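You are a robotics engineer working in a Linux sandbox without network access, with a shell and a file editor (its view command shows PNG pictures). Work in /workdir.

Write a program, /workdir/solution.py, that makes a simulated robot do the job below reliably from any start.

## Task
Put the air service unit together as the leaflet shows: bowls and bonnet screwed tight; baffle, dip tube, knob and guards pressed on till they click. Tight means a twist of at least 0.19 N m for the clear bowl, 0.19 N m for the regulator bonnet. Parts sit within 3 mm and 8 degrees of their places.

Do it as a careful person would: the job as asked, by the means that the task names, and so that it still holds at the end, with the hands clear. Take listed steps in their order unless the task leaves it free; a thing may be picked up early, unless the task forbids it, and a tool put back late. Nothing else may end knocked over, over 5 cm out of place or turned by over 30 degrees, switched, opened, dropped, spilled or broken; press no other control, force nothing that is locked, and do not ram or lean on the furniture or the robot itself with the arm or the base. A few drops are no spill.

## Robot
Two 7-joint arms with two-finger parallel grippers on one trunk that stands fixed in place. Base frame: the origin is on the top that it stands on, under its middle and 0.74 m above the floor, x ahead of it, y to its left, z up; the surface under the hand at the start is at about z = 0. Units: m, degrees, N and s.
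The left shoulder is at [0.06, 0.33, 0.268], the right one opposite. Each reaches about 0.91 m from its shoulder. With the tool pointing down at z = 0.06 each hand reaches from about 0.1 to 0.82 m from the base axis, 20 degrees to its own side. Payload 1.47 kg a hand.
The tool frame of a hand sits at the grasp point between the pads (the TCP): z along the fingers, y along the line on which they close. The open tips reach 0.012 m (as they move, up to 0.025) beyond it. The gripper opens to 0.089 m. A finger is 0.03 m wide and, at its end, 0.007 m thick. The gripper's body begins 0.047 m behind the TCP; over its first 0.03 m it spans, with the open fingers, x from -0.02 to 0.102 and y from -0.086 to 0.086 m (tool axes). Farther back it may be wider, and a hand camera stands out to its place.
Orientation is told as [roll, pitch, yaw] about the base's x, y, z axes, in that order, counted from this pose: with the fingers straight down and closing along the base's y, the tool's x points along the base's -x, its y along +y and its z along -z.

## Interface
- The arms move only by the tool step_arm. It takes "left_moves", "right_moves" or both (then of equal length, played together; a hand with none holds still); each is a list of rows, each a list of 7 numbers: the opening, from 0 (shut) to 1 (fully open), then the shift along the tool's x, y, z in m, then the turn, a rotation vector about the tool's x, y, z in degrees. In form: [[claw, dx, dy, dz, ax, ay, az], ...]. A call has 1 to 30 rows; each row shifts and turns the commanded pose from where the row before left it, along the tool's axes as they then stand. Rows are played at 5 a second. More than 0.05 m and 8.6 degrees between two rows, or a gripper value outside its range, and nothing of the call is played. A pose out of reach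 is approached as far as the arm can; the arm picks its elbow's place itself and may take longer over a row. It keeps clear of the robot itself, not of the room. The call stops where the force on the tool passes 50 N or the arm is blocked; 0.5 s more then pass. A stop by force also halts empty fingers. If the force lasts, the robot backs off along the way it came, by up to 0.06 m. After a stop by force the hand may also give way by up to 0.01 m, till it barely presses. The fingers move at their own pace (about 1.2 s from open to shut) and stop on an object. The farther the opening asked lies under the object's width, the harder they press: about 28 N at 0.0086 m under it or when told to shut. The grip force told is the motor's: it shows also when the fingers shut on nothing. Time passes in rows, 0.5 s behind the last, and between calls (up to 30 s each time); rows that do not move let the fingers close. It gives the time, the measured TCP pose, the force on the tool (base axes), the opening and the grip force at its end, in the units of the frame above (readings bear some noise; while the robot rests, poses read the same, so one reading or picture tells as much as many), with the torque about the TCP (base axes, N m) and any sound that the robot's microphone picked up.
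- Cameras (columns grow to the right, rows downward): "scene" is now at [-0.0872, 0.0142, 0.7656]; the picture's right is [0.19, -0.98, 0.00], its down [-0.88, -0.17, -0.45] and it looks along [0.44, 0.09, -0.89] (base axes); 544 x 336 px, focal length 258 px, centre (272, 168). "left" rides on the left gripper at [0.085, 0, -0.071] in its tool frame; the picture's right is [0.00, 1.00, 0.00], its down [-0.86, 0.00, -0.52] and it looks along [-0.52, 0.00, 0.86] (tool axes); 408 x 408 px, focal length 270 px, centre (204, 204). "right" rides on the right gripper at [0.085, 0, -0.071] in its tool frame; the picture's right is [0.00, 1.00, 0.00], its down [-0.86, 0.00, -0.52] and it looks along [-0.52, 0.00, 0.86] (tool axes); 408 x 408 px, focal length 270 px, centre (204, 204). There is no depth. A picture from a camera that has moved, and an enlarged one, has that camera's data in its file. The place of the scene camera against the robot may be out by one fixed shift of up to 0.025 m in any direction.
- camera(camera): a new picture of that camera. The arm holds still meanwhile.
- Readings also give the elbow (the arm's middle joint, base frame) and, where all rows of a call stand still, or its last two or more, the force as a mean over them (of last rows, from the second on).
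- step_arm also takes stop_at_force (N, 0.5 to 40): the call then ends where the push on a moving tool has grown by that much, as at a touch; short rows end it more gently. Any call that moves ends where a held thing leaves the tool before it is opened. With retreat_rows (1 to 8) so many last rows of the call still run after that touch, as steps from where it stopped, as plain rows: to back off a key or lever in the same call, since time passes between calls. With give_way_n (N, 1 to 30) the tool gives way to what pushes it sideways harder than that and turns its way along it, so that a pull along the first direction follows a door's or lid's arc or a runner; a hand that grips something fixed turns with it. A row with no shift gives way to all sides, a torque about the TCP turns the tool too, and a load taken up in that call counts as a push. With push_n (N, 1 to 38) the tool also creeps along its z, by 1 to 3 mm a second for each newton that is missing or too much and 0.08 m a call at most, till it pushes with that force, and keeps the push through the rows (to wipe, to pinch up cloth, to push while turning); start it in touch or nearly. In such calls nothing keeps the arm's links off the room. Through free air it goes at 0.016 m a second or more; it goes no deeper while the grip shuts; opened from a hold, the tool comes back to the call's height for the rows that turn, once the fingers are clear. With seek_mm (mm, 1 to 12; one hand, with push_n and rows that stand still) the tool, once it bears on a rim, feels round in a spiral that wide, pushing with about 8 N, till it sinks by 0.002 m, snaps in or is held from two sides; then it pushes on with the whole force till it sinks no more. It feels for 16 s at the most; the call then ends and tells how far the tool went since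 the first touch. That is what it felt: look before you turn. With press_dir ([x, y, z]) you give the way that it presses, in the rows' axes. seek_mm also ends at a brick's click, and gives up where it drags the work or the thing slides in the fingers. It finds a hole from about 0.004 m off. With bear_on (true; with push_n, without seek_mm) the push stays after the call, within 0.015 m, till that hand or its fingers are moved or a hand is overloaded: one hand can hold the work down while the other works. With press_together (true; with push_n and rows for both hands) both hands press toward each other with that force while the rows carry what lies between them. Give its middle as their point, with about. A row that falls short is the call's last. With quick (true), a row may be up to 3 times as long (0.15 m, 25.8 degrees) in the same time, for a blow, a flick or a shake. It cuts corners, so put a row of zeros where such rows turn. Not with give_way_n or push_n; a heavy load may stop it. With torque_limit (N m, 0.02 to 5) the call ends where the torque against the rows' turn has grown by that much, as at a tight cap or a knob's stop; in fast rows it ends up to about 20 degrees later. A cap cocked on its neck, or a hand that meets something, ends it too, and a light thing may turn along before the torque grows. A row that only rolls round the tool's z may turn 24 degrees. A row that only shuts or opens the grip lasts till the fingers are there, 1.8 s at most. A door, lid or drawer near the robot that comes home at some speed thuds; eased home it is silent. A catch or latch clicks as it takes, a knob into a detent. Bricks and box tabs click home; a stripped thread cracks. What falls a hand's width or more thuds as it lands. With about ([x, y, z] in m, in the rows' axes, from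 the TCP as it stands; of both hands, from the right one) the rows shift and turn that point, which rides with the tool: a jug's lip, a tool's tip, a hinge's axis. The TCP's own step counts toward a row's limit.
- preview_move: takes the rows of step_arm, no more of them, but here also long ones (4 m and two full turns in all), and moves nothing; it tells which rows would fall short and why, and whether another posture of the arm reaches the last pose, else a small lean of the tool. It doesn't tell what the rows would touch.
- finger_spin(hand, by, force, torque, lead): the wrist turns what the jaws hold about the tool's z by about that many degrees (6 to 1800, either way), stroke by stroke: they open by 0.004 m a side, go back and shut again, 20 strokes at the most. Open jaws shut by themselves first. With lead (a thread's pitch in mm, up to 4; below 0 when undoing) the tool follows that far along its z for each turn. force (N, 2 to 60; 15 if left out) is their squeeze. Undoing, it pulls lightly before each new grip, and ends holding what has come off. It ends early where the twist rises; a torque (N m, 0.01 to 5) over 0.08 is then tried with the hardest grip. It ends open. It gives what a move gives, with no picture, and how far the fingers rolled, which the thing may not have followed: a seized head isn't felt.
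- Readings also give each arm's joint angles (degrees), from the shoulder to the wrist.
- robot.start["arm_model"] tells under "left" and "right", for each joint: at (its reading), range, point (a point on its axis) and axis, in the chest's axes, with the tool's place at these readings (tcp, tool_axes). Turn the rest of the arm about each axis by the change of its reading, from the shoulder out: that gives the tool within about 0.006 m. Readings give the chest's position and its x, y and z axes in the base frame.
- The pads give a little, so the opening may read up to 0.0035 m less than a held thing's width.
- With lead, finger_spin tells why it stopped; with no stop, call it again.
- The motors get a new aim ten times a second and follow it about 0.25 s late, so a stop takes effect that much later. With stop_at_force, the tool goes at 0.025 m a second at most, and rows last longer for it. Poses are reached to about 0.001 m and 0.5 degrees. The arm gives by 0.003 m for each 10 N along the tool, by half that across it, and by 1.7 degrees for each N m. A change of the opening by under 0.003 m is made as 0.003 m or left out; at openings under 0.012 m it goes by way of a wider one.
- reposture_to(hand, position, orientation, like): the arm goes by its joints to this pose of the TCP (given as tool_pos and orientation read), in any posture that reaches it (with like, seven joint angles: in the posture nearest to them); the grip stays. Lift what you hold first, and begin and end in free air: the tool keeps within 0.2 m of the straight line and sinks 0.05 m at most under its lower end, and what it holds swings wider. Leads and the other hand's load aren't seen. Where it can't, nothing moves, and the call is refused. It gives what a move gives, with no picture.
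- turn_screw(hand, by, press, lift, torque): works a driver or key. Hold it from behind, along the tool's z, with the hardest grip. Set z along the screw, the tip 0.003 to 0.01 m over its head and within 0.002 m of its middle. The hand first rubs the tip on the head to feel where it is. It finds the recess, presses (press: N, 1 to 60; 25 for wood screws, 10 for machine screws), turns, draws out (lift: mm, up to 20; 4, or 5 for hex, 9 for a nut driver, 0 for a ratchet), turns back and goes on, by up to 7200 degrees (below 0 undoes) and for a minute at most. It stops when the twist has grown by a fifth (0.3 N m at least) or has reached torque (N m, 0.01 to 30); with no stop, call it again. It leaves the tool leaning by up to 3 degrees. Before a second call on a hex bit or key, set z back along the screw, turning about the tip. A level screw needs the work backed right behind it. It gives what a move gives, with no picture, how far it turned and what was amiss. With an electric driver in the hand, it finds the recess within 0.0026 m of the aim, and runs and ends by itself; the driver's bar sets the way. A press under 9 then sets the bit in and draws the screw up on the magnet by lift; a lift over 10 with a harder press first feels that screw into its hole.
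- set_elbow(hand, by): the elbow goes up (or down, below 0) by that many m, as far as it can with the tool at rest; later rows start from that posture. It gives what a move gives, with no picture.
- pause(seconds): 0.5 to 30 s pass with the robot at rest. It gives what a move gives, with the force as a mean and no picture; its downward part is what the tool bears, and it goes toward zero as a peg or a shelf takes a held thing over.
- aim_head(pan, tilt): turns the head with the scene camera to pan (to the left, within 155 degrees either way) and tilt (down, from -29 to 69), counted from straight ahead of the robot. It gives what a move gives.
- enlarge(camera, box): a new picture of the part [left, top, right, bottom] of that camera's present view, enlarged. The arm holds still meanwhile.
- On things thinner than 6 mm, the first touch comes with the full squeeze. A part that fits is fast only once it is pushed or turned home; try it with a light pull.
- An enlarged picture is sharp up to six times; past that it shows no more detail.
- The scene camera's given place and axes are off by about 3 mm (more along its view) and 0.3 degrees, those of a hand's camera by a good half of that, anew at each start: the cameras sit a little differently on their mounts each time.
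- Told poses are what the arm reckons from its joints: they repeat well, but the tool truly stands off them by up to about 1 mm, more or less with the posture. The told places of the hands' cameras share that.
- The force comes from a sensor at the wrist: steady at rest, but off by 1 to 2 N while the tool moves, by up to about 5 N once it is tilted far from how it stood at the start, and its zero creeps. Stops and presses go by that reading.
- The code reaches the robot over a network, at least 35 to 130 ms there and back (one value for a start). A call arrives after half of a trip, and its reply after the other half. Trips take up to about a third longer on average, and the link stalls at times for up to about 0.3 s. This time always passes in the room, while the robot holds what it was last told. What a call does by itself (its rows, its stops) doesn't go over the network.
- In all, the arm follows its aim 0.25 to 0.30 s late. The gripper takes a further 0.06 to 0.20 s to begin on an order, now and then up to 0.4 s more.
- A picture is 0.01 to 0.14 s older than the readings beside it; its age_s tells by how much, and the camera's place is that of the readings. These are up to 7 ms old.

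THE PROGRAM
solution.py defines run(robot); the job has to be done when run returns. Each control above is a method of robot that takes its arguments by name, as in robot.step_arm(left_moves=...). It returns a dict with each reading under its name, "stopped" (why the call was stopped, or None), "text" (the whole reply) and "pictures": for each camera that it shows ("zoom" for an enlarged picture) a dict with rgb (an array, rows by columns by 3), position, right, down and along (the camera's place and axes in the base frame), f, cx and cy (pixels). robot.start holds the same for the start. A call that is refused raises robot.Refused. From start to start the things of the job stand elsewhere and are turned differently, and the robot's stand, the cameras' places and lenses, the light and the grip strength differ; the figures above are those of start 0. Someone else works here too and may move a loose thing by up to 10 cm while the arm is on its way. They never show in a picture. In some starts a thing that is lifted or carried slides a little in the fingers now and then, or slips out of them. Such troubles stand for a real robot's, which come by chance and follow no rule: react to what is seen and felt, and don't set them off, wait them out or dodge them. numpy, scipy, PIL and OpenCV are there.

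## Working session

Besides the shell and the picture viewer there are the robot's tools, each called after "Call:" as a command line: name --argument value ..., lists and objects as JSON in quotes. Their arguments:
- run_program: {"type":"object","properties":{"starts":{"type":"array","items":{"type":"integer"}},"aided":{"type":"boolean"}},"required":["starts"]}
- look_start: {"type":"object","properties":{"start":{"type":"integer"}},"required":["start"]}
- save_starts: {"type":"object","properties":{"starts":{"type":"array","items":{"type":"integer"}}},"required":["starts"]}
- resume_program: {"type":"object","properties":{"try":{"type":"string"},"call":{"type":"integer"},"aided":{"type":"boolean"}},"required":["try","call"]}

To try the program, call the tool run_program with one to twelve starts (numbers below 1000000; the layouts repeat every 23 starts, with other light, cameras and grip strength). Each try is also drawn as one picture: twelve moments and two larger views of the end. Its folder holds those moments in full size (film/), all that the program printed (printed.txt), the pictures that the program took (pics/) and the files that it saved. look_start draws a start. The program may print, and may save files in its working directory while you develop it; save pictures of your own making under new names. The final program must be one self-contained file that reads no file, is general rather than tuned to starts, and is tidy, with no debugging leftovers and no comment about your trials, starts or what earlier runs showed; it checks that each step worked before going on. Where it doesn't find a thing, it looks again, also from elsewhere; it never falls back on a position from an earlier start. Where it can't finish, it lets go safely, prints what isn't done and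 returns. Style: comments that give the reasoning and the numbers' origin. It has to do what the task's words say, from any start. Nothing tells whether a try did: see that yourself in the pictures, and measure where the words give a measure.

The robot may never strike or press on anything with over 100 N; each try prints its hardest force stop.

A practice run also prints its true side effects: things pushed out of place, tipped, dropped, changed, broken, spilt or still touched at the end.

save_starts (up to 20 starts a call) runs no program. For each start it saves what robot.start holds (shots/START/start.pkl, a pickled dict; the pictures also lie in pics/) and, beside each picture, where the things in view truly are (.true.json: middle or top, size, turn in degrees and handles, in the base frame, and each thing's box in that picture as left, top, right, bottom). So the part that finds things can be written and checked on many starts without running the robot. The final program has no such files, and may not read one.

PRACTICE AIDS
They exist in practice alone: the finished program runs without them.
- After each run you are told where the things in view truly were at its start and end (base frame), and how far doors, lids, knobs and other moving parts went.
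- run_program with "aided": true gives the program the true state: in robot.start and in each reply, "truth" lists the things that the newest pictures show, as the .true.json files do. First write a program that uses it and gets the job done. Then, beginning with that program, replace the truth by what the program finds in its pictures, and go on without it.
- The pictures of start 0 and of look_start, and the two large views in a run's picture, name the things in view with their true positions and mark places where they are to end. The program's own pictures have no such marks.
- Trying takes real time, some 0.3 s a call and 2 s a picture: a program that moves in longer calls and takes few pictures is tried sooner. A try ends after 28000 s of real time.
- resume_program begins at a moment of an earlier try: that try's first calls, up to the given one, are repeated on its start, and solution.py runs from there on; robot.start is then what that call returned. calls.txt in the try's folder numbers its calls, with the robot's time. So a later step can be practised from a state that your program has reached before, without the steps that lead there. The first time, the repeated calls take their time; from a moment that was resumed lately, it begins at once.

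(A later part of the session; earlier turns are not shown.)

Call:
run_program --starts '[20,21,22,43,44,45,207,208,209,210,211,212]'

```text
start 20: the program ran to its end; ended at 1342 s after 747 calls; force stops 0; side effects: none; picture: runs/045_start20/film.png
truly, at the start (base frame, m): swirl ring middle [0.137, 0.178, 0.005], turned 143.0 degrees; filter element middle [0.319, 0.492, 0.017], turned -42.0 degrees; brass poppet middle [0.348, -0.263, 0.009], turned -63.0 degrees; main spring middle [0.188, -0.356, 0.018], turned 38.0 degrees; spring button middle [0.196, -0.046, 0.006], turned -37.0 degrees; filter baffle middle [0.238, 0.235, 0.009], turned 2.0 degrees; clear bowl middle [0.396, -0.125, 0.022], turned -155.0 degrees; bowl guard middle [0.433, 0.416, 0.026], turned -10.0 degrees; clear bowl middle [0.248, -0.232, 0.022], turned -38.0 degrees; bowl guard middle [0.164, 0.067, 0.026], turned 15.0 degrees; regulator bonnet middle [0.359, -0.377, 0.021], turned -83.0 degrees; regulator knob middle [0.413, -0.277, 0.011], turned 10.0 degrees; dip tube middle [0.417, 0.001, 0.009], turned 98.0 degrees; leaflet middle [0.577, -0.01, 0.133], turned -90.0 degrees
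truly, at the end (base frame, m): 
The unit is put together.

start 21: the program ran to its end; ended at 1125 s after 687 calls; force stops 0; side effects: none; picture: runs/045_start21/film.png
truly, at the start (base frame, m): swirl ring middle [0.449, 0.152, 0.005], turned -179.0 degrees; filter element middle [0.364, 0.237, 0.017], turned -42.0 degrees; poppet spring middle [0.428, -0.092, 0.008], turned -100.0 degrees; brass poppet middle [0.472, 0.027, 0.009], turned -118.0 degrees; regulator diaphragm middle [0.265, -0.197, 0.01], turned 114.0 degrees; main spring middle [0.188, -0.116, 0.018], turned -107.0 degrees; spring button middle [0.32, -0.342, 0.006], turned -104.0 degrees; filter baffle middle [0.421, 0.23, 0.009], turned 54.0 degrees; clear bowl middle [0.204, 0.394, 0.022], turned 80.0 degrees; bowl guard middle [0.507, 0.469, 0.026], turned 64.0 degrees; clear bowl middle [0.489, -0.251, 0.022], turned 68.0 degrees; bowl guard middle [0.256, 0.248, 0.026], turned -65.0 degrees; regulator bonnet middle [0.414, -0.387, 0.021], turned 105.0 degrees; regulator knob middle [0.309, -0.282, 0.011], turned 159.0 degrees; dip tube middle [0.252, 0.012, 0.009], turned 129.0 degrees; leaflet middle [0.612, 0.068, 0.133], turned -93.0 degrees
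truly, at the end (base frame, m): filter baffle middle [0.348, 0.128, 0.119], turned 28.0 degrees; clear bowl middle [0.348, 0.128, 0.106], turned -173.0 degrees; bowl guard middle [0.348, 0.128, 0.088], turned 179.0 degrees; clear bowl middle [0.348, -0.048, 0.106], turned 22.0 degrees; bowl guard middle [0.348, -0.048, 0.088], turned 104.0 degrees; regulator bonnet middle [0.348, 0.04, 0.11], turned 28.0 degrees; regulator knob middle [0.348, 0.04, 0.145], turned -126.0 degrees; dip tube middle [0.348, -0.048, 0.096], turned -81.0 degrees
The unit is put together.

start 22: the program ran to its end; ended at 1399 s after 828 calls; force stops 0; side effects: none; picture: runs/045_start22/film.png
truly, at the start (base frame, m): swirl ring middle [0.366, 0.327, 0.005], turned 167.0 degrees; filter element middle [0.206, 0.221, 0.017], turned 72.0 degrees; poppet spring middle [0.275, -0.04, 0.008], turned 115.0 degrees; regulator diaphragm middle [0.185, -0.044, 0.01], turned -19.0 degrees; main spring middle [0.212, -0.348, 0.018], turned 82.0 degrees; spring button middle [0.288, -0.165, 0.006], turned 4.0 degrees; filter baffle middle [0.101, 0.225, 0.009], turned 135.0 degrees; bowl guard middle [0.523, 0.38, 0.026], turned -165.0 degrees; clear bowl middle [0.449, 0.12, 0.022], turned -114.0 degrees; bowl guard middle [0.284, 0.146, 0.026], turned 20.0 degrees; regulator bonnet middle [0.384, -0.225, 0.021], turned 94.0 degrees; regulator knob middle [0.474, -0.177, 0.011], turned 39.0 degrees; dip tube middle [0.455, -0.26, 0.009], turned -88.0 degrees; leaflet middle [0.619, 0.019, 0.133], turned -90.0 degrees
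truly, at the end (base frame, m): 
filter element: the filter element slipped out of the fingers
dip tube: things are not where they seemed to be
The unit is put together.

start 43: the program ran to its end; ended at 1276 s after 752 calls; force stops 0; side effects: none; picture: runs/045_start43/film.png
truly, at the start (base frame, m): swirl ring middle [0.137, 0.178, 0.005], turned 143.0 degrees; filter element middle [0.319, 0.492, 0.017], turned -42.0 degrees; brass poppet middle [0.348, -0.263, 0.009], turned -63.0 degrees; main spring middle [0.188, -0.356, 0.018], turned 38.0 degrees; spring button middle [0.196, -0.046, 0.006], turned -37.0 degrees; filter baffle middle [0.238, 0.235, 0.009], turned 2.0 degrees; clear bowl middle [0.396, -0.125, 0.022], turned -155.0 degrees; bowl guard middle [0.433, 0.416, 0.026], turned -10.0 degrees; clear bowl middle [0.248, -0.232, 0.022], turned -38.0 degrees; bowl guard middle [0.164, 0.067, 0.026], turned 15.0 degrees; regulator bonnet middle [0.359, -0.377, 0.021], turned -83.0 degrees; regulator knob middle [0.413, -0.277, 0.011], turned 10.0 degrees; dip tube middle [0.417, 0.001, 0.009], turned 98.0 degrees; leaflet middle [0.577, -0.01, 0.133], turned -90.0 degrees
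truly, at the end (base frame, m): 
The unit is put together.

start 44: the program ran to its end; ended at 1196 s after 691 calls; force stops 0; side effects: none; picture: runs/045_start44/film.png
truly, at the start (base frame, m): swirl ring middle [0.449, 0.152, 0.005], turned -179.0 degrees; filter element middle [0.363, 0.237, 0.017], turned -42.0 degrees; poppet spring middle [0.428, -0.092, 0.008], turned -100.0 degrees; brass poppet middle [0.472, 0.027, 0.009], turned -118.0 degrees; regulator diaphragm middle [0.265, -0.197, 0.01], turned 114.0 degrees; main spring middle [0.188, -0.116, 0.018], turned -107.0 degrees; spring button middle [0.321, -0.342, 0.006], turned -104.0 degrees; filter baffle middle [0.421, 0.23, 0.009], turned 54.0 degrees; clear bowl middle [0.204, 0.394, 0.022], turned 80.0 degrees; bowl guard middle [0.507, 0.47, 0.026], turned 64.0 degrees; clear bowl middle [0.489, -0.251, 0.022], turned 68.0 degrees; bowl guard middle [0.256, 0.248, 0.026], turned -65.0 degrees; regulator bonnet middle [0.415, -0.387, 0.021], turned 105.0 degrees; regulator knob middle [0.31, -0.282, 0.011], turned 159.0 degrees; dip tube middle [0.252, 0.013, 0.009], turned 129.0 degrees; leaflet middle [0.612, 0.068, 0.133], turned -93.0 degrees
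truly, at the end (base frame, m): filter baffle middle [0.348, 0.128, 0.119], turned 50.0 degrees; clear bowl middle [0.348, 0.128, 0.106], turned -69.0 degrees; bowl guard middle [0.348, 0.128, 0.088], turned -164.0 degrees; clear bowl middle [0.348, -0.048, 0.106], turned -26.0 degrees; bowl guard middle [0.348, -0.048, 0.088], turned 90.0 degrees; regulator bonnet middle [0.348, 0.04, 0.11], turned -11.0 degrees; regulator knob middle [0.348, 0.04, 0.145], turned -126.0 degrees; dip tube middle [0.348, -0.048, 0.096], turned -87.0 degrees
The unit is put together.

start 45: the program ran to its end; ended at 1368 s after 817 calls; force stops 0; side effects: none; picture: runs/045_start45/film.png
truly, at the start (base frame, m): swirl ring middle [0.366, 0.327, 0.005], turned 167.0 degrees; filter element middle [0.206, 0.221, 0.017], turned 72.0 degrees; poppet spring middle [0.275, -0.04, 0.008], turned 115.0 degrees; brass poppet middle [0.277, -0.358, 0.009], turned -113.0 degrees; regulator diaphragm middle [0.185, -0.044, 0.01], turned -19.0 degrees; main spring middle [0.212, -0.348, 0.018], turned 82.0 degrees; spring button middle [0.288, -0.165, 0.006], turned 4.0 degrees; filter baffle middle [0.101, 0.225, 0.009], turned 135.0 degrees; clear bowl middle [0.184, 0.468, 0.022], turned -136.0 degrees; bowl guard middle [0.523, 0.38, 0.026], turned -165.0 degrees; clear bowl middle [0.449, 0.12, 0.022], turned -114.0 degrees; bowl guard middle [0.284, 0.146, 0.026], turned 20.0 degrees; regulator bonnet middle [0.384, -0.225, 0.021], turned 94.0 degrees; regulator knob middle [0.474, -0.177, 0.011], turned 39.0 degrees; dip tube middle [0.455, -0.26, 0.009], turned -88.0 degrees; leaflet middle [0.619, 0.019, 0.133], turned -90.0 degrees
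truly, at the end (base frame, m): swirl ring middle [0.348, 0.129, 0.071], turned 107.0 degrees; filter baffle middle [0.348, 0.128, 0.119], turned 116.0 degrees; clear bowl middle [0.348, -0.048, 0.106], turned -124.0 degrees; bowl guard middle [0.348, 0.128, 0.088], turned 151.0 degrees; clear bowl middle [0.348, 0.128, 0.106], turned -99.0 degrees; bowl guard middle [0.348, -0.048, 0.088], turned -140.0 degrees; regulator bonnet middle [0.348, 0.04, 0.11], turned -39.0 degrees; regulator knob middle [0.348, 0.04, 0.145], turned 99.0 degrees; dip tube middle [0.348, -0.048, 0.096], turned -75.0 degrees
dip tube: things are not where they seemed to be
guard: the guard slipped out of the fingers
The unit is put together.

start 207: the program ran to its end; ended at 1303 s after 762 calls; force stops 0; side effects: none; picture: runs/045_start207/film.png
truly, at the start (base frame, m): swirl ring middle [0.287, 0.38, 0.005], turned 99.0 degrees; filter element middle [0.205, 0.468, 0.017], turned 115.0 degrees; poppet spring middle [0.278, 0.201, 0.008], turned -73.0 degrees; brass poppet middle [0.34, -0.265, 0.009], turned -104.0 degrees; regulator diaphragm middle [0.434, -0.113, 0.01], turned 49.0 degrees; main spring middle [0.255, -0.09, 0.018], turned 69.0 degrees; spring button middle [0.274, 0.043, 0.006], turned -44.0 degrees; filter baffle middle [0.365, 0.392, 0.009], turned 163.0 degrees; clear bowl middle [0.235, 0.109, 0.022], turned -171.0 degrees; bowl guard middle [0.394, 0.493, 0.026], turned -119.0 degrees; clear bowl middle [0.101, 0.158, 0.022], turned 54.0 degrees; bowl guard middle [0.237, 0.297, 0.026], turned -9.0 degrees; regulator bonnet middle [0.582, -0.138, 0.021], turned -88.0 degrees; regulator knob middle [0.094, -0.085, 0.011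], turned -171.0 degrees; dip tube middle [0.462, 0.136, 0.009], turned 97.0 degrees; leaflet middle [0.61, 0.165, 0.133], turned -90.0 degrees
truly, at the end (base frame, m): filter baffle middle [0.348, 0.228, 0.119], turned 103.0 degrees; clear bowl middle [0.348, 0.228, 0.106], turned -82.0 degrees; bowl guard middle [0.348, 0.228, 0.088], turned -103.0 degrees; clear bowl middle [0.348, 0.052, 0.106], turned -87.0 degrees; bowl guard middle [0.348, 0.052, 0.088], turned 105.0 degrees; regulator bonnet middle [0.348, 0.14, 0.11], turned -102.0 degrees; regulator knob middle [0.348, 0.14, 0.145], turned -96.0 degrees; dip tube middle [0.348, 0.052, 0.096], turned 166.0 degrees
The unit is put together.

start 208: the program ran to its end; ended at 1411 s after 831 calls; force stops 0; side effects: none; picture: runs/045_start208/film.png
truly, at the start (base frame, m): swirl ring middle [0.444, 0.126, 0.005], turned 136.0 degrees; filter element middle [0.231, 0.245, 0.017], turned -8.0 degrees; poppet spring middle [0.49, -0.34, 0.008], turned -66.0 degrees; brass poppet middle [0.368, -0.414, 0.009], turned 42.0 degrees; regulator diaphragm middle [0.261, 0.074, 0.01], turned 53.0 degrees; main spring middle [0.11, -0.014, 0.018], turned -66.0 degrees; spring button middle [0.424, -0.122, 0.006], turned -125.0 degrees; filter baffle middle [0.385, 0.337, 0.009], turned 111.0 degrees; clear bowl middle [0.419, 0.025, 0.022], turned 75.0 degrees; bowl guard middle [0.472, 0.22, 0.026], turned -63.0 degrees; clear bowl middle [0.234, -0.068, 0.022], turned -67.0 degrees; bowl guard middle [0.237, 0.17, 0.026], turned -128.0 degrees; regulator knob middle [0.431, -0.25, 0.011], turned -159.0 degrees; dip tube middle [0.427, -0.343, 0.009], turned -118.0 degrees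; leaflet middle [0.627, -0.06, 0.133], turned -90.0 degrees; inlet cap middle [0.288, -0.75, 0.015], turned -90.0 degrees
truly, at the end (base frame, m): filter element middle [0.348, 0.029, 0.093], turned -53.0 degrees; filter baffle middle [0.348, 0.028, 0.119], turned 21.0 degrees; clear bowl middle [0.348, -0.148, 0.106], turned -148.0 degrees; bowl guard middle [0.348, 0.028, 0.088], turned -149.0 degrees; clear bowl middle [0.348, 0.028, 0.106], turned -100.0 degrees; bowl guard middle [0.348, -0.148, 0.088], turned -36.0 degrees; regulator bonnet middle [0.348, -0.06, 0.11], turned -53.0 degrees; regulator knob middle [0.348, -0.06, 0.145], turned -159.0 degrees; dip tube middle [0.348, -0.148, 0.096], turned -29.0 degrees
bowl: the bowl slipped out of the fingers
guard: the guard slipped out of the fingers
The unit is put together.

start 209: the program ran to its end; ended at 1331 s after 753 calls; force stops 0; side effects: none; picture: runs/045_start209/film.png
truly, at the start (base frame, m): swirl ring middle [0.136, 0.213, 0.005], turned -44.0 degrees; filter element middle [0.282, -0.032, 0.017], turned -115.0 degrees; poppet spring middle [0.344, -0.194, 0.008], turned -20.0 degrees; brass poppet middle [0.435, -0.031, 0.009], turned -40.0 degrees; regulator diaphragm middle [0.109, -0.13, 0.01], turned 117.0 degrees; main spring middle [0.384, -0.326, 0.018], turned -172.0 degrees; spring button middle [0.329, -0.476, 0.006], turned -101.0 degrees; filter baffle middle [0.265, 0.229, 0.009], turned 142.0 degrees; clear bowl middle [0.228, 0.333, 0.022], turned 105.0 degrees; bowl guard middle [0.422, 0.186, 0.026], turned -12.0 degrees; clear bowl middle [0.16, -0.013, 0.022], turned 60.0 degrees; bowl guard middle [0.459, 0.384, 0.026],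 turned 18.0 degrees; regulator bonnet middle [0.243, -0.322, 0.021], turned 69.0 degrees; regulator knob middle [0.422, -0.183, 0.011], turned -39.0 degrees; dip tube middle [0.456, -0.377, 0.009], turned -113.0 degrees; leaflet middle [0.627, -0.01, 0.133], turned -90.0 degrees
truly, at the end (base frame, m): swirl ring middle [0.348, 0.079, 0.071], turned -74.0 degrees; filter baffle middle [0.348, 0.078, 0.119], turned 141.0 degrees; clear bowl middle [0.348, -0.098, 0.106], turned -98.0 degrees; bowl guard middle [0.348, -0.098, 0.088], turned -91.0 degrees; clear bowl middle [0.348, 0.078, 0.106], turned 142.0 degrees; bowl guard middle [0.348, 0.078, 0.088], turned 135.0 degrees; regulator bonnet middle [0.348, -0.01, 0.11], turned -88.0 degrees; regulator knob middle [0.348, -0.01, 0.145], turned 6.0 degrees; dip tube middle [0.348, -0.098, 0.096], turned -89.0 degrees
The unit is put together.

start 210: the program ran to its end; ended at 1318 s after 778 calls; force stops 0; side effects: none; picture: runs/045_start210/film.png
truly, at the start (base frame, m): swirl ring middle [0.447, 0.291, 0.005], turned 28.0 degrees; filter element middle [0.193, 0.195, 0.017], turned -109.0 degrees; poppet spring middle [0.449, 0.023, 0.008], turned 134.0 degrees; brass poppet middle [0.49, -0.069, 0.009], turned 137.0 degrees; regulator diaphragm middle [0.237, -0.004, 0.01], turned -149.0 degrees; main spring middle [0.316, -0.208, 0.018], turned -30.0 degrees; spring button middle [0.274, -0.265, 0.006], turned 27.0 degrees; filter baffle middle [0.173, -0.083, 0.009], turned -95.0 degrees; clear bowl middle [0.13, 0.105, 0.022], turned 131.0 degrees; bowl guard middle [0.269, 0.156, 0.026], turned 161.0 degrees; clear bowl middle [0.513, -0.294, 0.022], turned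 119.0 degrees; bowl guard middle [0.353, 0.394, 0.026], turned 162.0 degrees; regulator bonnet middle [0.233, -0.361, 0.021], turned -164.0 degrees; regulator knob middle [0.405, -0.148, 0.011], turned 151.0 degrees; dip tube middle [0.494, -0.208, 0.009], turned -180.0 degrees; leaflet middle [0.617, 0.033, 0.133], turned -89.0 degrees
truly, at the end (base frame, m): swirl ring middle [0.348, 0.128, 0.071], turned -17.0 degrees; filter baffle middle [0.348, 0.128, 0.119], turned -34.0 degrees; clear bowl middle [0.348, -0.048, 0.106], turned -87.0 degrees; bowl guard middle [0.348, -0.048, 0.088], turned -136.0 degrees; clear bowl middle [0.348, 0.128, 0.106], turned 32.0 degrees; bowl guard middle [0.348, 0.128, 0.088], turned -149.0 degrees; regulator bonnet middle [0.348, 0.04, 0.11], turned -38.0 degrees; regulator knob middle [0.348, 0.04, 0.145], turned -164.0 degrees; dip tube middle [0.348, -0.048, 0.096], turned -92.0 degrees
The unit is put together.

start 211: the program ran to its end; ended at 1254 s after 733 calls; force stops 0; side effects: none; picture: runs/045_start211/film.png
truly, at the start (base frame, m): swirl ring middle [0.457, 0.374, 0.005], turned -6.0 degrees; filter element middle [0.225, 0.021, 0.017], turned 47.0 degrees; poppet spring middle [0.265, 0.175, 0.008], turned -53.0 degrees; regulator diaphragm middle [0.141, -0.156, 0.01], turned -132.0 degrees; main spring middle [0.327, -0.203, 0.018], turned 45.0 degrees; spring button middle [0.426, -0.116, 0.006], turned 12.0 degrees; filter baffle middle [0.429, 0.231, 0.009], turned 1.0 degrees; clear bowl middle [0.467, 0.072, 0.022], turned 22.0 degrees; bowl guard middle [0.349, 0.392, 0.026], turned -171.0 degrees; clear bowl middle [0.13, 0.014, 0.022], turned -6.0 degrees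; bowl guard middle [0.256, 0.285, 0.026], turned -153.0 degrees; regulator bonnet middle [0.35, -0.331, 0.021], turned 159.0 degrees; regulator knob middle [0.473, -0.2, 0.011], turned 35.0 degrees; dip tube middle [0.532, -0.324, 0.009], turned -136.0 degrees; leaflet middle [0.627, 0.04, 0.133], turned -90.0 degrees
truly, at the end (base frame, m): filter baffle middle [0.348, 0.128, 0.119], turned 4.0 degrees; clear bowl middle [0.348, -0.048, 0.106], turned -155.0 degrees; bowl guard middle [0.348, 0.128, 0.088], turned -106.0 degrees; clear bowl middle [0.348, 0.128, 0.106], turned -83.0 degrees; bowl guard middle [0.348, -0.048, 0.088], turned 15.0 degrees; regulator bonnet middle [0.348, 0.04, 0.11], turned 97.0 degrees; regulator knob middle [0.348, 0.04, 0.145], turned 96.0 degrees; dip tube middle [0.348, -0.048, 0.096], turned -30.0 degrees
The unit is put together.

start 212: the program ran to its end; ended at 1397 s after 860 calls; force stops 0; side effects: none; picture: runs/045_start212/film.png
truly, at the start (base frame, m): swirl ring middle [0.209, -0.187, 0.005], turned -78.0 degrees; filter element middle [0.245, 0.372, 0.017], turned -37.0 degrees; brass poppet middle [0.245, -0.301, 0.009], turned -89.0 degrees; regulator diaphragm middle [0.024, -0.232, 0.01], turned 82.0 degrees; main spring middle [0.385, -0.109, 0.018], turned 130.0 degrees; spring button middle [0.306, -0.324, 0.006], turned -58.0 degrees; filter baffle middle [0.372, -0.03, 0.009], turned -8.0 degrees; clear bowl middle [0.063, 0.211, 0.022], turned -115.0 degrees; bowl guard middle [0.369, 0.323, 0.026], turned -159.0 degrees; clear bowl middle [0.094, -0.048, 0.022], turned 103.0 degrees; bowl guard middle [0.199, 0.155, 0.026], turned 144.0 degrees; regulator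 knob middle [0.407, -0.168, 0.011], turned 171.0 degrees; dip tube middle [0.367, -0.251, 0.009], turned 40.0 degrees; leaflet middle [0.556, -0.091, 0.133], turned -88.0 degrees
truly, at the end (base frame, m): filter baffle middle [0.298, 0.078, 0.119], turned 9.0 degrees; clear bowl middle [0.298, 0.078, 0.106], turned -83.0 degrees; bowl guard middle [0.298, 0.078, 0.088], turned -90.0 degrees; clear bowl middle [0.298, -0.098, 0.106], turned -48.0 degrees; bowl guard middle [0.298, -0.098, 0.088], turned 90.0 degrees; regulator bonnet middle [0.298, -0.01, 0.11], turned -87.0 degrees; regulator knob middle [0.298, -0.01, 0.145], turned -159.0 degrees; dip tube middle [0.298, -0.098, 0.096], turned -60.0 degrees
swirl ring: things are not where they seemed to be
The unit is put together.
```

```bash
cd /workdir; cp solution.py tmp/solution_045.py; cp -r src tmp/src_045final; cat dev/ends.py; python3 dev/ends.py runs/045_start20 runs/045_start22 runs/045_start43; ls runs/045_start20 runs/045_start20/film; tail -5 runs/045_start20/calls.txt | cut -c1-250
```

```text
import sys,glob
from PIL import Image
ims=[]
for d in sys.argv[1:]:
    im=Image.open(d+'/film.png'); ims.append(im.crop((0,600,640,1000)))
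W=2; H=(len(ims)+1)//2
out=Image.new('RGB',(640*W,400*H))
for k,im in enumerate(ims): out.paste(im,(640*(k%W),400*(k//W)))
out.save('/workdir/tmp/ends.png')
runs/045_start20:
calls.txt
film
film.png
pics
printed.txt
solution.py

runs/045_start20/film:
00_0s.png
01_35s.png
02_80s.png
03_117s.png
04_190s.png
05_263s.png
06_406s.png
07_563s.png
08_736s.png
09_865s.png
10_1157s.png
11_1342s.png
743 1337.0 s step_arm
744 1337.1 s enlarge
745 1338.7 s reposture_to
746 1340.2 s reposture_to
747 1341.8 s reposture_to
```

View /workdir/tmp/ends.png

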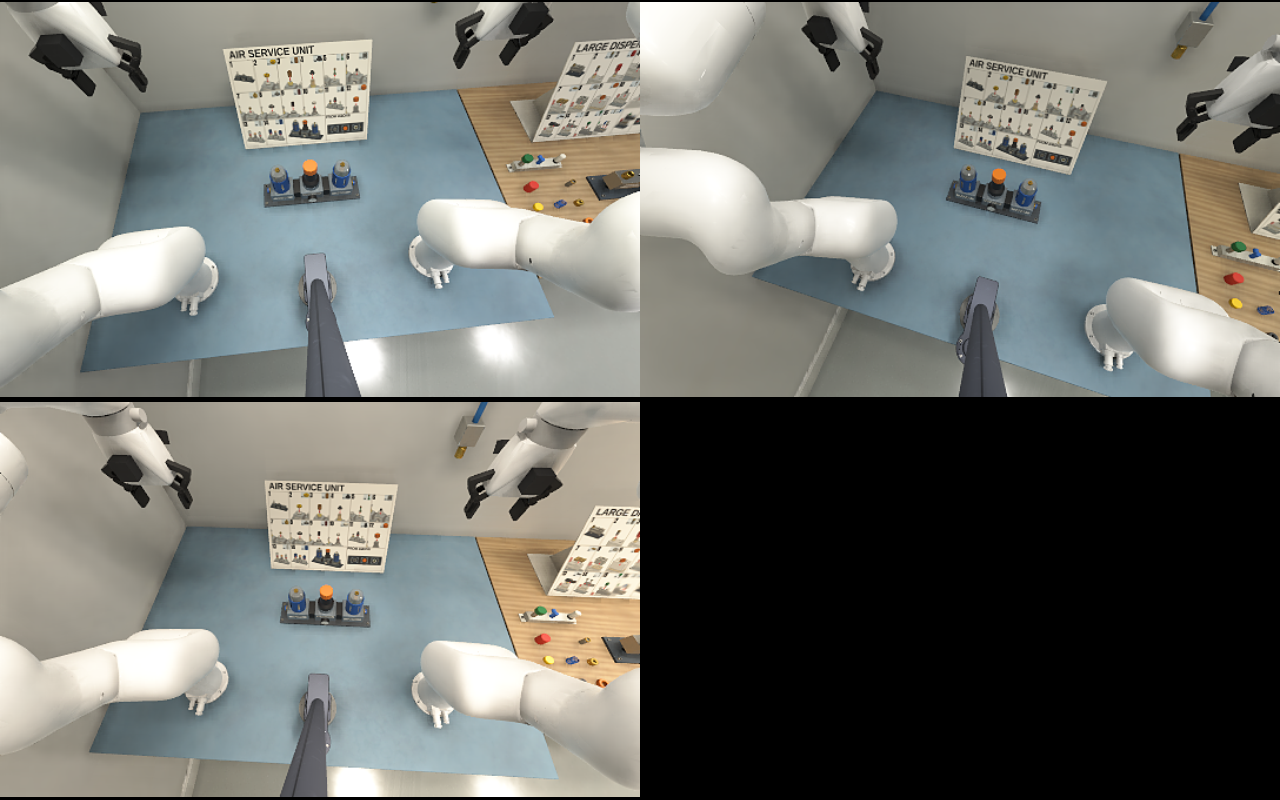

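Call:
run_program --starts '[213,214,215,216,217,218,219,220,221,222,223,224]'

```text
start 213: the program ran to its end; ended at 1356 s after 830 calls; force stops 0; side effects: none; picture: runs/046_start213/film.png
truly, at the start (base frame, m): swirl ring middle [0.216, 0.072, 0.005], turned -161.0 degrees; filter element middle [0.392, 0.044, 0.017], turned -73.0 degrees; poppet spring middle [0.367, -0.431, 0.008], turned 122.0 degrees; regulator diaphragm middle [0.371, -0.515, 0.01], turned 104.0 degrees; main spring middle [0.212, -0.328, 0.018], turned -72.0 degrees; spring button middle [0.194, -0.265, 0.006], turned -62.0 degrees; filter baffle middle [0.142, 0.143, 0.009], turned -151.0 degrees; clear bowl middle [0.199, -0.165, 0.022], turned 121.0 degrees; bowl guard middle [0.285, 0.407, 0.026], turned -106.0 degrees; clear bowl middle [0.087, -0.144, 0.022], turned 56.0 degrees; bowl guard middle [0.31, 0.16, 0.026], turned -103.0 degrees; regulator bonnet middle [0.279, -0.408, 0.021], turned 125.0 degrees; regulator knob middle [0.328, -0.318, 0.011], turned 63.0 degrees; dip tube middle [0.414, -0.127, 0.009], turned -159.0 degrees; leaflet middle [0.568, -0.141, 0.133], turned -89.0 degrees
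truly, at the end (base frame, m): filter baffle middle [0.298, -0.022, 0.119], turned 179.0 degrees; clear bowl middle [0.298, -0.198, 0.106], turned -26.0 degrees; bowl guard middle [0.298, -0.198, 0.088], turned -164.0 degrees; clear bowl middle [0.298, -0.022, 0.106], turned -23.0 degrees; bowl guard middle [0.298, -0.022, 0.088], turned -45.0 degrees; regulator bonnet middle [0.298, -0.11, 0.11], turned -5.0 degrees; regulator knob middle [0.298, -0.11, 0.145], turned 63.0 degrees; dip tube middle [0.298, -0.198, 0.096], turned 100.0 degrees
diaphragm: things are not where they seemed to be
The unit is put together.

start 214: the program ran to its end; ended at 1260 s after 767 calls; force stops 0; side effects: none; picture: runs/046_start214/film.png
truly, at the start (base frame, m): swirl ring middle [0.404, 0.286, 0.005], turned -87.0 degrees; filter element middle [0.328, 0.35, 0.017], turned 159.0 degrees; poppet spring middle [0.486, 0.022, 0.008], turned 173.0 degrees; brass poppet middle [0.265, -0.108, 0.009], turned 124.0 degrees; regulator diaphragm middle [0.18, -0.335, 0.01], turned -176.0 degrees; main spring middle [0.178, -0.182, 0.018], turned 53.0 degrees; spring button middle [0.481, -0.036, 0.006], turned 5.0 degrees; filter baffle middle [0.264, 0.163, 0.009], turned -122.0 degrees; clear bowl middle [0.444, 0.18, 0.022], turned -15.0 degrees; bowl guard middle [0.247, 0.253, 0.026], turned -110.0 degrees; clear bowl middle [0.19, 0.006, 0.022], turned 167.0 degrees; bowl guard middle [0.182, 0.135, 0.026], turned -81.0 degrees; regulator bonnet middle [0.578, -0.3, 0.021], turned 50.0 degrees; regulator knob middle [0.37, -0.171, 0.011], turned 15.0 degrees; dip tube middle [0.401, -0.465, 0.009], turned -82.0 degrees; leaflet middle [0.627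, 0.04, 0.133], turned -90.0 degrees
truly, at the end (base frame, m): filter baffle middle [0.348, 0.128, 0.119], turned -136.0 degrees; clear bowl middle [0.348, 0.128, 0.106], turned -49.0 degrees; bowl guard middle [0.348, 0.128, 0.088], turned -106.0 degrees; clear bowl middle [0.348, -0.048, 0.106], turned -59.0 degrees; bowl guard middle [0.348, -0.048, 0.088], turned 121.0 degrees; regulator bonnet middle [0.348, 0.04, 0.11], turned 29.0 degrees; regulator knob middle [0.348, 0.04, 0.145], turned 60.0 degrees; dip tube middle [0.348, -0.048, 0.096], turned 133.0 degrees
bonnet: things are not where they seemed to be
The unit is put together.

start 215: the program ran to its end; ended at 1242 s after 749 calls; force stops 0; side effects: none; picture: runs/046_start215/film.png
truly, at the start (base frame, m): swirl ring middle [0.215, 0.269, 0.005], turned 42.0 degrees; filter element middle [0.417, 0.085, 0.017], turned 66.0 degrees; brass poppet middle [0.294, -0.383, 0.009], turned 147.0 degrees; regulator diaphragm middle [0.108, -0.13, 0.01], turned 19.0 degrees; main spring middle [0.329, -0.259, 0.018], turned -51.0 degrees; spring button middle [0.426, -0.277, 0.006], turned 139.0 degrees; filter baffle middle [0.465, 0.147, 0.009], turned 126.0 degrees; clear bowl middle [0.405, 0.36, 0.022], turned 180.0 degrees; bowl guard middle [0.368, 0.242, 0.026], turned 140.0 degrees; clear bowl middle [0.145, 0.006, 0.022], turned 36.0 degrees; bowl guard middle [0.26, 0.401, 0.026], turned -65.0 degrees; regulator bonnet middle [0.425, -0.04, 0.021], turned -128.0 degrees; regulator knob middle [0.246, 0.002, 0.011], turned -116.0 degrees; dip tube middle [0.474, -0.343, 0.009], turned 102.0 degrees; leaflet middle [0.627, 0.04, 0.133], turned -90.0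 degrees
truly, at the end (base frame, m): swirl ring middle [0.348, 0.129, 0.071], turned 42.0 degrees; filter element middle [0.348, 0.128, 0.093], turned 81.0 degrees; filter baffle middle [0.348, 0.128, 0.119], turned 124.0 degrees; clear bowl middle [0.348, -0.048, 0.106], turned -122.0 degrees; bowl guard middle [0.348, -0.048, 0.088], turned -104.0 degrees; clear bowl middle [0.348, 0.128, 0.106], turned -114.0 degrees; bowl guard middle [0.348, 0.128, 0.088], turned -149.0 degrees; regulator bonnet middle [0.348, 0.04, 0.11], turned -109.0 degrees; regulator knob middle [0.348, 0.04, 0.145], turned -116.0 degrees; dip tube middle [0.348, -0.048, 0.096], turned -15.0 degrees
bowl: things are not where they seemed to be
The unit is put together.

start 216: the program ran to its end; ended at 1346 s after 784 calls; force stops 0; side effects: none; picture: runs/046_start216/film.png
truly, at the start (base frame, m): swirl ring middle [0.247, 0.387, 0.005], turned 82.0 degrees; filter element middle [0.422, 0.127, 0.017], turned -119.0 degrees; brass poppet middle [0.376, -0.236, 0.009], turned -131.0 degrees; regulator diaphragm middle [0.102, -0.017, 0.01], turned -156.0 degrees; main spring middle [0.185, -0.368, 0.018], turned -32.0 degrees; spring button middle [0.303, -0.201, 0.006], turned -10.0 degrees; filter baffle middle [0.186, 0.349, 0.009], turned -69.0 degrees; clear bowl middle [0.361, 0.221, 0.022], turned 51.0 degrees; bowl guard middle [0.265, 0.268, 0.026], turned 99.0 degrees; clear bowl middle [0.403, -0.148, 0.022], turned 24.0 degrees; bowl guard middle [0.104, 0.198, 0.026], turned -39.0 degrees; regulator bonnet middle [0.358, -0.366, 0.021], turned 96.0 degrees; regulator knob middle [0.199, -0.438, 0.011], turned -170.0 degrees; dip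 tube middle [0.185, -0.065, 0.009], turned -91.0 degrees; leaflet middle [0.572, -0.021, 0.133], turned -90.0 degrees
truly, at the end (base frame, m): filter baffle middle [0.298, 0.078, 0.119], turned -54.0 degrees; clear bowl middle [0.298, 0.078, 0.106], turned -158.0 degrees; bowl guard middle [0.298, 0.078, 0.088], turned 104.0 degrees; clear bowl middle [0.298, -0.098, 0.106], turned -38.0 degrees; bowl guard middle [0.298, -0.097, 0.088], turned 179.0 degrees; regulator bonnet middle [0.298, -0.01, 0.11], turned -38.0 degrees; regulator knob middle [0.298, -0.01, 0.145], turned -170.0 degrees; dip tube middle [0.298, -0.098, 0.096], turned -77.0 degrees
The unit is put together.

start 217: the program ran to its end; ended at 1405 s after 864 calls; force stops 0; side effects: none; picture: runs/046_start217/film.png
truly, at the start (base frame, m): swirl ring middle [0.265, -0.011, 0.005], turned -117.0 degrees; filter element middle [0.362, 0.288, 0.017], turned -45.0 degrees; brass poppet middle [0.059, -0.193, 0.009], turned 104.0 degrees; regulator diaphragm middle [0.476, -0.195, 0.01], turned 109.0 degrees; main spring middle [0.105, -0.058, 0.018], turned 152.0 degrees; spring button middle [0.465, -0.273, 0.006], turned 156.0 degrees; filter baffle middle [0.229, 0.052, 0.009], turned 32.0 degrees; clear bowl middle [0.482, 0.367, 0.022], turned 25.0 degrees; bowl guard middle [0.44, 0.198, 0.026], turned 163.0 degrees; clear bowl middle [0.471, -0.039, 0.022], turned -48.0 degrees; bowl guard middle [0.247, 0.317, 0.026], turned 71.0 degrees; regulator bonnet middle [0.277, -0.222, 0.021], turned 91.0 degrees; regulator knob middle [0.37, -0.397, 0.011], turned 85.0 degrees; dip tube middle [0.389, -0.179, 0.009], turned 37.0 degrees; leaflet middle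 [0.627, 0.04, 0.133], turned -90.0 degrees
truly, at the end (base frame, m): filter baffle middle [0.348, 0.128, 0.119], turned 46.0 degrees; clear bowl middle [0.348, 0.128, 0.106], turned -130.0 degrees; bowl guard middle [0.348, -0.048, 0.088], turned -89.0 degrees; clear bowl middle [0.348, -0.048, 0.106], turned 80.0 degrees; bowl guard middle [0.348, 0.128, 0.088], turned 87.0 degrees; regulator bonnet middle [0.348, 0.04, 0.11], turned 37.0 degrees; regulator knob middle [0.348, 0.04, 0.145], turned -155.0 degrees; dip tube middle [0.348, -0.048, 0.096], turned -43.0 degrees
swirl ring: things are not where they seemed to be
poppet spring: the hand was held up on its way to the poppet spring
poppet spring: the hand was held up on its way to the poppet spring
The unit is put together.

start 218: the program ran to its end; ended at 1516 s after 920 calls; force stops 0; side effects: none; picture: runs/046_start218/film.png
truly, at the start (base frame, m): swirl ring middle [0.179, 0.428, 0.005], turned -170.0 degrees; filter element middle [0.154, 0.183, 0.017], turned -5.0 degrees; brass poppet middle [0.21, -0.045, 0.009], turned 54.0 degrees; regulator diaphragm middle [0.046, -0.143, 0.01], turned 73.0 degrees; main spring middle [0.289, -0.183, 0.018], turned -44.0 degrees; spring button middle [0.312, -0.37, 0.006], turned 94.0 degrees; clear bowl middle [0.376, 0.316, 0.022], turned -11.0 degrees; bowl guard middle [0.304, 0.474, 0.026], turned -165.0 degrees; clear bowl middle [0.39, 0.066, 0.022], turned -46.0 degrees; bowl guard middle [0.22, 0.35, 0.026], turned -168.0 degrees; regulator bonnet middle [0.474, -0.252, 0.021], turned 26.0 degrees; regulator knob middle [0.408, -0.165, 0.011], turned 53.0 degrees; dip tube middle [0.24, 0.062, 0.009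], turned 71.0 degrees; leaflet middle [0.577, 0.09, 0.133], turned -90.0 degrees
truly, at the end (base frame, m): filter baffle middle [0.298, 0.178, 0.119], turned -45.0 degrees; clear bowl middle [0.298, 0.002, 0.106], turned -7.0 degrees; bowl guard middle [0.298, 0.178, 0.088], turned -149.0 degrees; clear bowl middle [0.298, 0.178, 0.106], turned -150.0 degrees; bowl guard middle [0.298, 0.002, 0.088], turned 137.0 degrees; regulator bonnet middle [0.298, 0.09, 0.11], turned 46.0 degrees; regulator knob middle [0.298, 0.09, 0.145], turned 113.0 degrees; dip tube middle [0.298, 0.002, 0.096], turned -61.0 degrees
baffle: things are not where they seemed to be
bonnet: things are not where they seemed to be
bowl: the bowl does not go down
The unit is put together.

start 219: the program ran to its end; ended at 1431 s after 879 calls; force stops 0; side effects: none; picture: runs/046_start219/film.png
truly, at the start (base frame, m): filter element middle [0.185, 0.287, 0.017], turned -93.0 degrees; poppet spring middle [0.315, -0.193, 0.008], turned -114.0 degrees; brass poppet middle [0.394, -0.115, 0.009], turned 60.0 degrees; regulator diaphragm middle [0.277, -0.291, 0.01], turned 42.0 degrees; main spring middle [0.216, -0.148, 0.018], turned 33.0 degrees; spring button middle [0.135, 0.13, 0.006], turned 100.0 degrees; filter baffle middle [0.269, 0.149, 0.009], turned 178.0 degrees; clear bowl middle [0.445, 0.305, 0.022], turned -173.0 degrees; bowl guard middle [0.483, 0.403, 0.026], turned -84.0 degrees; clear bowl middle [0.174, -0.238, 0.022], turned 63.0 degrees; bowl guard middle [0.468, 0.051, 0.026], turned -31.0 degrees; regulator bonnet middle [0.434, -0.241, 0.021], turned -131.0 degrees; regulator knob middle [0.185, -0.334, 0.011], turned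 176.0 degrees; dip tube middle [0.233, -0.049, 0.009], turned -87.0 degrees; leaflet middle [0.627, 0.09, 0.133], turned -90.0 degrees
truly, at the end (base frame, m): filter baffle middle [0.348, 0.178, 0.119], turned 178.0 degrees; clear bowl middle [0.348, 0.178, 0.106], turned 47.0 degrees; bowl guard middle [0.348, 0.178, 0.088], turned 162.0 degrees; clear bowl middle [0.348, 0.002, 0.106], turned 172.0 degrees; bowl guard middle [0.348, 0.002, 0.088], turned -104.0 degrees; regulator bonnet middle [0.348, 0.09, 0.11], turned -59.0 degrees; regulator knob middle [0.348, 0.09, 0.145], turned -169.0 degrees; dip tube middle [0.348, 0.002, 0.096], turned -56.0 degrees
diaphragm: the diaphragm has slid in the fingers
guard: the guard slipped out of the fingers
The unit is put together.

start 220: the program ran to its end; ended at 1227 s after 706 calls; force stops 0; side effects: none; picture: runs/046_start220/film.png
truly, at the start (base frame, m): swirl ring middle [0.437, 0.176, 0.005], turned 128.0 degrees; filter element middle [0.387, 0.339, 0.017], turned -38.0 degrees; regulator diaphragm middle [0.246, 0.149, 0.01], turned -76.0 degrees; main spring middle [0.442, -0.014, 0.018], turned 43.0 degrees; spring button middle [0.342, -0.052, 0.006], turned 82.0 degrees; filter baffle middle [0.477, 0.297, 0.009], turned -10.0 degrees; clear bowl middle [0.343, 0.545, 0.022], turned -2.0 degrees; bowl guard middle [0.59, 0.532, 0.026], turned -121.0 degrees; clear bowl middle [0.223, 0.007, 0.022], turned 29.0 degrees; bowl guard middle [0.3, 0.421, 0.026], turned 77.0 degrees; regulator bonnet middle [0.523, -0.22, 0.021], turned 178.0 degrees; regulator knob middle [0.347, -0.276, 0.011], turned 85.0 degrees; dip tube middle [0.215, -0.125, 0.009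], turned -137.0 degrees; leaflet middle [0.627, 0.14, 0.133], turned -90.0 degrees
truly, at the end (base frame, m): 
bonnet: the right hand can't get where it should
The unit is put together.

start 221: the program ran to its end; ended at 1731 s after 1000 calls; force stops 0; side effects: none; picture: runs/046_start221/film.png
truly, at the start (base frame, m): swirl ring middle [0.08, 0.202, 0.005], turned -178.0 degrees; filter element middle [0.264, 0.384, 0.017], turned 124.0 degrees; poppet spring middle [0.089, -0.546, 0.008], turned 18.0 degrees; brass poppet middle [0.423, -0.174, 0.009], turned 177.0 degrees; regulator diaphragm middle [0.233, -0.324, 0.01], turned -15.0 degrees; main spring middle [0.317, -0.338, 0.018], turned -2.0 degrees; spring button middle [0.316, -0.415, 0.006], turned -161.0 degrees; filter baffle middle [0.265, 0.091, 0.009], turned -6.0 degrees; clear bowl middle [0.149, -0.159, 0.022], turned -22.0 degrees; bowl guard middle [0.392, -0.009, 0.026], turned -83.0 degrees; clear bowl middle [0.145, -0.047, 0.022], turned 122.0 degrees; bowl guard middle [0.435, 0.237, 0.026], turned 172.0 degrees; regulator bonnet middle [0.32, -0.561, 0.021], turned 157.0 degrees; regulator knob middle [-0.005, -0.198, 0.011], turned -67.0 degrees; dip tube middle [0.414, -0.114, 0.009], turned 63.0 degrees; stroke adjuster middle [0.318, -0.795, 0.036], turned -90.0 degrees
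truly, at the end (base frame, m): 
swirl ring: the right arm finds no clear way
filter element: the filter element slipped out of the fingers
filter element: the filter element slipped out of the fingers
knob: the left arm finds no clear way
The unit is put together.

start 222: the program ran to its end; ended at 1269 s after 739 calls; force stops 0; side effects: none; picture: runs/046_start222/film.png
truly, at the start (base frame, m): swirl ring middle [0.181, 0.19, 0.005], turned -27.0 degrees; filter element middle [0.442, 0.157, 0.017], turned -119.0 degrees; poppet spring middle [0.425, -0.078, 0.008], turned -100.0 degrees; brass poppet middle [0.264, 0.024, 0.009], turned 146.0 degrees; regulator diaphragm middle [0.173, -0.274, 0.01], turned -27.0 degrees; main spring middle [0.41, -0.339, 0.018], turned 63.0 degrees; spring button middle [0.222, 0.074, 0.006], turned -54.0 degrees; filter baffle middle [0.412, 0.23, 0.009], turned 149.0 degrees; clear bowl middle [0.242, 0.278, 0.022], turned 26.0 degrees; bowl guard middle [0.449, 0.359, 0.026], turned 102.0 degrees; clear bowl middle [0.458, 0.05, 0.022], turned -51.0 degrees; bowl guard middle [0.443, 0.493, 0.026], turned -138.0 degrees; regulator bonnet middle [0.565, -0.308, 0.021], turned 68.0 degrees; regulator knob middle [0.291, -0.418, 0.011], turned -96.0 degrees; dip tube middle [0.302, -0.176, 0.009], turned -106.0 degrees; leaflet middle [0.627, 0.04, 0.133], turned -90.0 degrees
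truly, at the end (base frame, m): filter baffle middle [0.348, 0.128, 0.119], turned 120.0 degrees; clear bowl middle [0.348, 0.128, 0.106], turned 81.0 degrees; bowl guard middle [0.348, -0.048, 0.088], turned -164.0 degrees; clear bowl middle [0.348, -0.048, 0.106], turned -129.0 degrees; bowl guard middle [0.348, 0.128, 0.088], turned -89.0 degrees; regulator bonnet middle [0.348, 0.04, 0.11], turned -24.0 degrees; regulator knob middle [0.348, 0.04, 0.145], turned -81.0 degrees; dip tube middle [0.348, -0.048, 0.096], turned 163.0 degrees
filter element: things are not where they seemed to be
The unit is put together.

start 223: the program ran to its end; ended at 1394 s after 822 calls; force stops 0; side effects: none; picture: runs/046_start223/film.png
truly, at the start (base frame, m): swirl ring middle [0.407, 0.045, 0.005], turned 98.0 degrees; filter element middle [0.351, 0.469, 0.017], turned 67.0 degrees; poppet spring middle [0.45, -0.351, 0.008], turned -35.0 degrees; brass poppet middle [0.49, -0.255, 0.009], turned 25.0 degrees; regulator diaphragm middle [0.097, 0.095, 0.01], turned -86.0 degrees; main spring middle [0.235, -0.188, 0.018], turned -81.0 degrees; filter baffle middle [0.369, 0.207, 0.009], turned -10.0 degrees; clear bowl middle [0.194, 0.149, 0.022], turned -62.0 degrees; bowl guard middle [0.023, 0.178, 0.026], turned -124.0 degrees; clear bowl middle [0.414, -0.042, 0.022], turned -134.0 degrees; bowl guard middle [0.239, 0.265, 0.026], turned -73.0 degrees; regulator bonnet middle [0.224, -0.032, 0.021], turned 61.0 degrees; regulator knob middle [0.204, -0.27, 0.011], turned -36.0 degrees; dip tube middle [0.426, 0.152, 0.009], turned 176.0 degrees; leaflet middle [0.577, 0.09, 0.133], turned -90.0 degrees
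truly, at the end (base frame, m): filter baffle middle [0.298, 0.178, 0.119], turned -25.0 degrees; clear bowl middle [0.298, 0.002, 0.106], turned 127.0 degrees; bowl guard middle [0.298, 0.178, 0.088], turned -59.0 degrees; clear bowl middle [0.298, 0.178, 0.106], turned 140.0 degrees; bowl guard middle [0.298, 0.002, 0.088], turned 10.0 degrees; regulator bonnet middle [0.298, 0.09, 0.11], turned 23.0 degrees; regulator knob middle [0.298, 0.09, 0.145], turned -51.0 degrees; dip tube middle [0.298, 0.002, 0.096], turned -25.0 degrees
The unit is put together.

start 224: the program ran to its end; ended at 1318 s after 755 calls; force stops 0; side effects: none; picture: runs/046_start224/film.png
truly, at the start (base frame, m): swirl ring middle [0.389, 0.299, 0.005], turned 77.0 degrees; filter element middle [0.213, 0.297, 0.017], turned 171.0 degrees; poppet spring middle [0.312, -0.205, 0.008], turned -129.0 degrees; brass poppet middle [0.243, -0.315, 0.009], turned -8.0 degrees; regulator diaphragm middle [0.24, 0.066, 0.01], turned -2.0 degrees; main spring middle [0.467, -0.108, 0.018], turned -81.0 degrees; spring button middle [0.421, -0.097, 0.006], turned 72.0 degrees; filter baffle middle [0.5, 0.348, 0.009], turned -35.0 degrees; clear bowl middle [0.234, -0.022, 0.022], turned 132.0 degrees; bowl guard middle [0.397, 0.437, 0.026], turned 128.0 degrees; clear bowl middle [0.18, -0.25, 0.022], turned -159.0 degrees; bowl guard middle [0.427, 0.219, 0.026], turned -108.0 degrees; regulator bonnet middle [0.534, -0.222, 0.021], turned 137.0 degrees; regulator knob middle [0.339, -0.322, 0.011], turned 110.0 degrees; dip tube middle [0.412, 0.079, 0.009], turned 79.0 degrees; leaflet middle [0.617, 0.097, 0.133], turned -88.0 degrees
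truly, at the end (base frame, m): filter baffle middle [0.348, 0.128, 0.119], turned -110.0 degrees; clear bowl middle [0.348, 0.128, 0.106], turned 82.0 degrees; bowl guard middle [0.348, 0.128, 0.088], turned 179.0 degrees; clear bowl middle [0.348, -0.048, 0.106], turned -19.0 degrees; bowl guard middle [0.348, -0.048, 0.088], turned 61.0 degrees; regulator bonnet middle [0.348, 0.04, 0.11], turned -52.0 degrees; regulator knob middle [0.348, 0.04, 0.145], turned 110.0 degrees; dip tube middle [0.348, -0.048, 0.096], turned -139.0 degrees
The unit is put together.
```

```bash
cd /workdir; python3 dev/ends.py runs/046_start220 runs/046_start221
```

```text
(no output)
```

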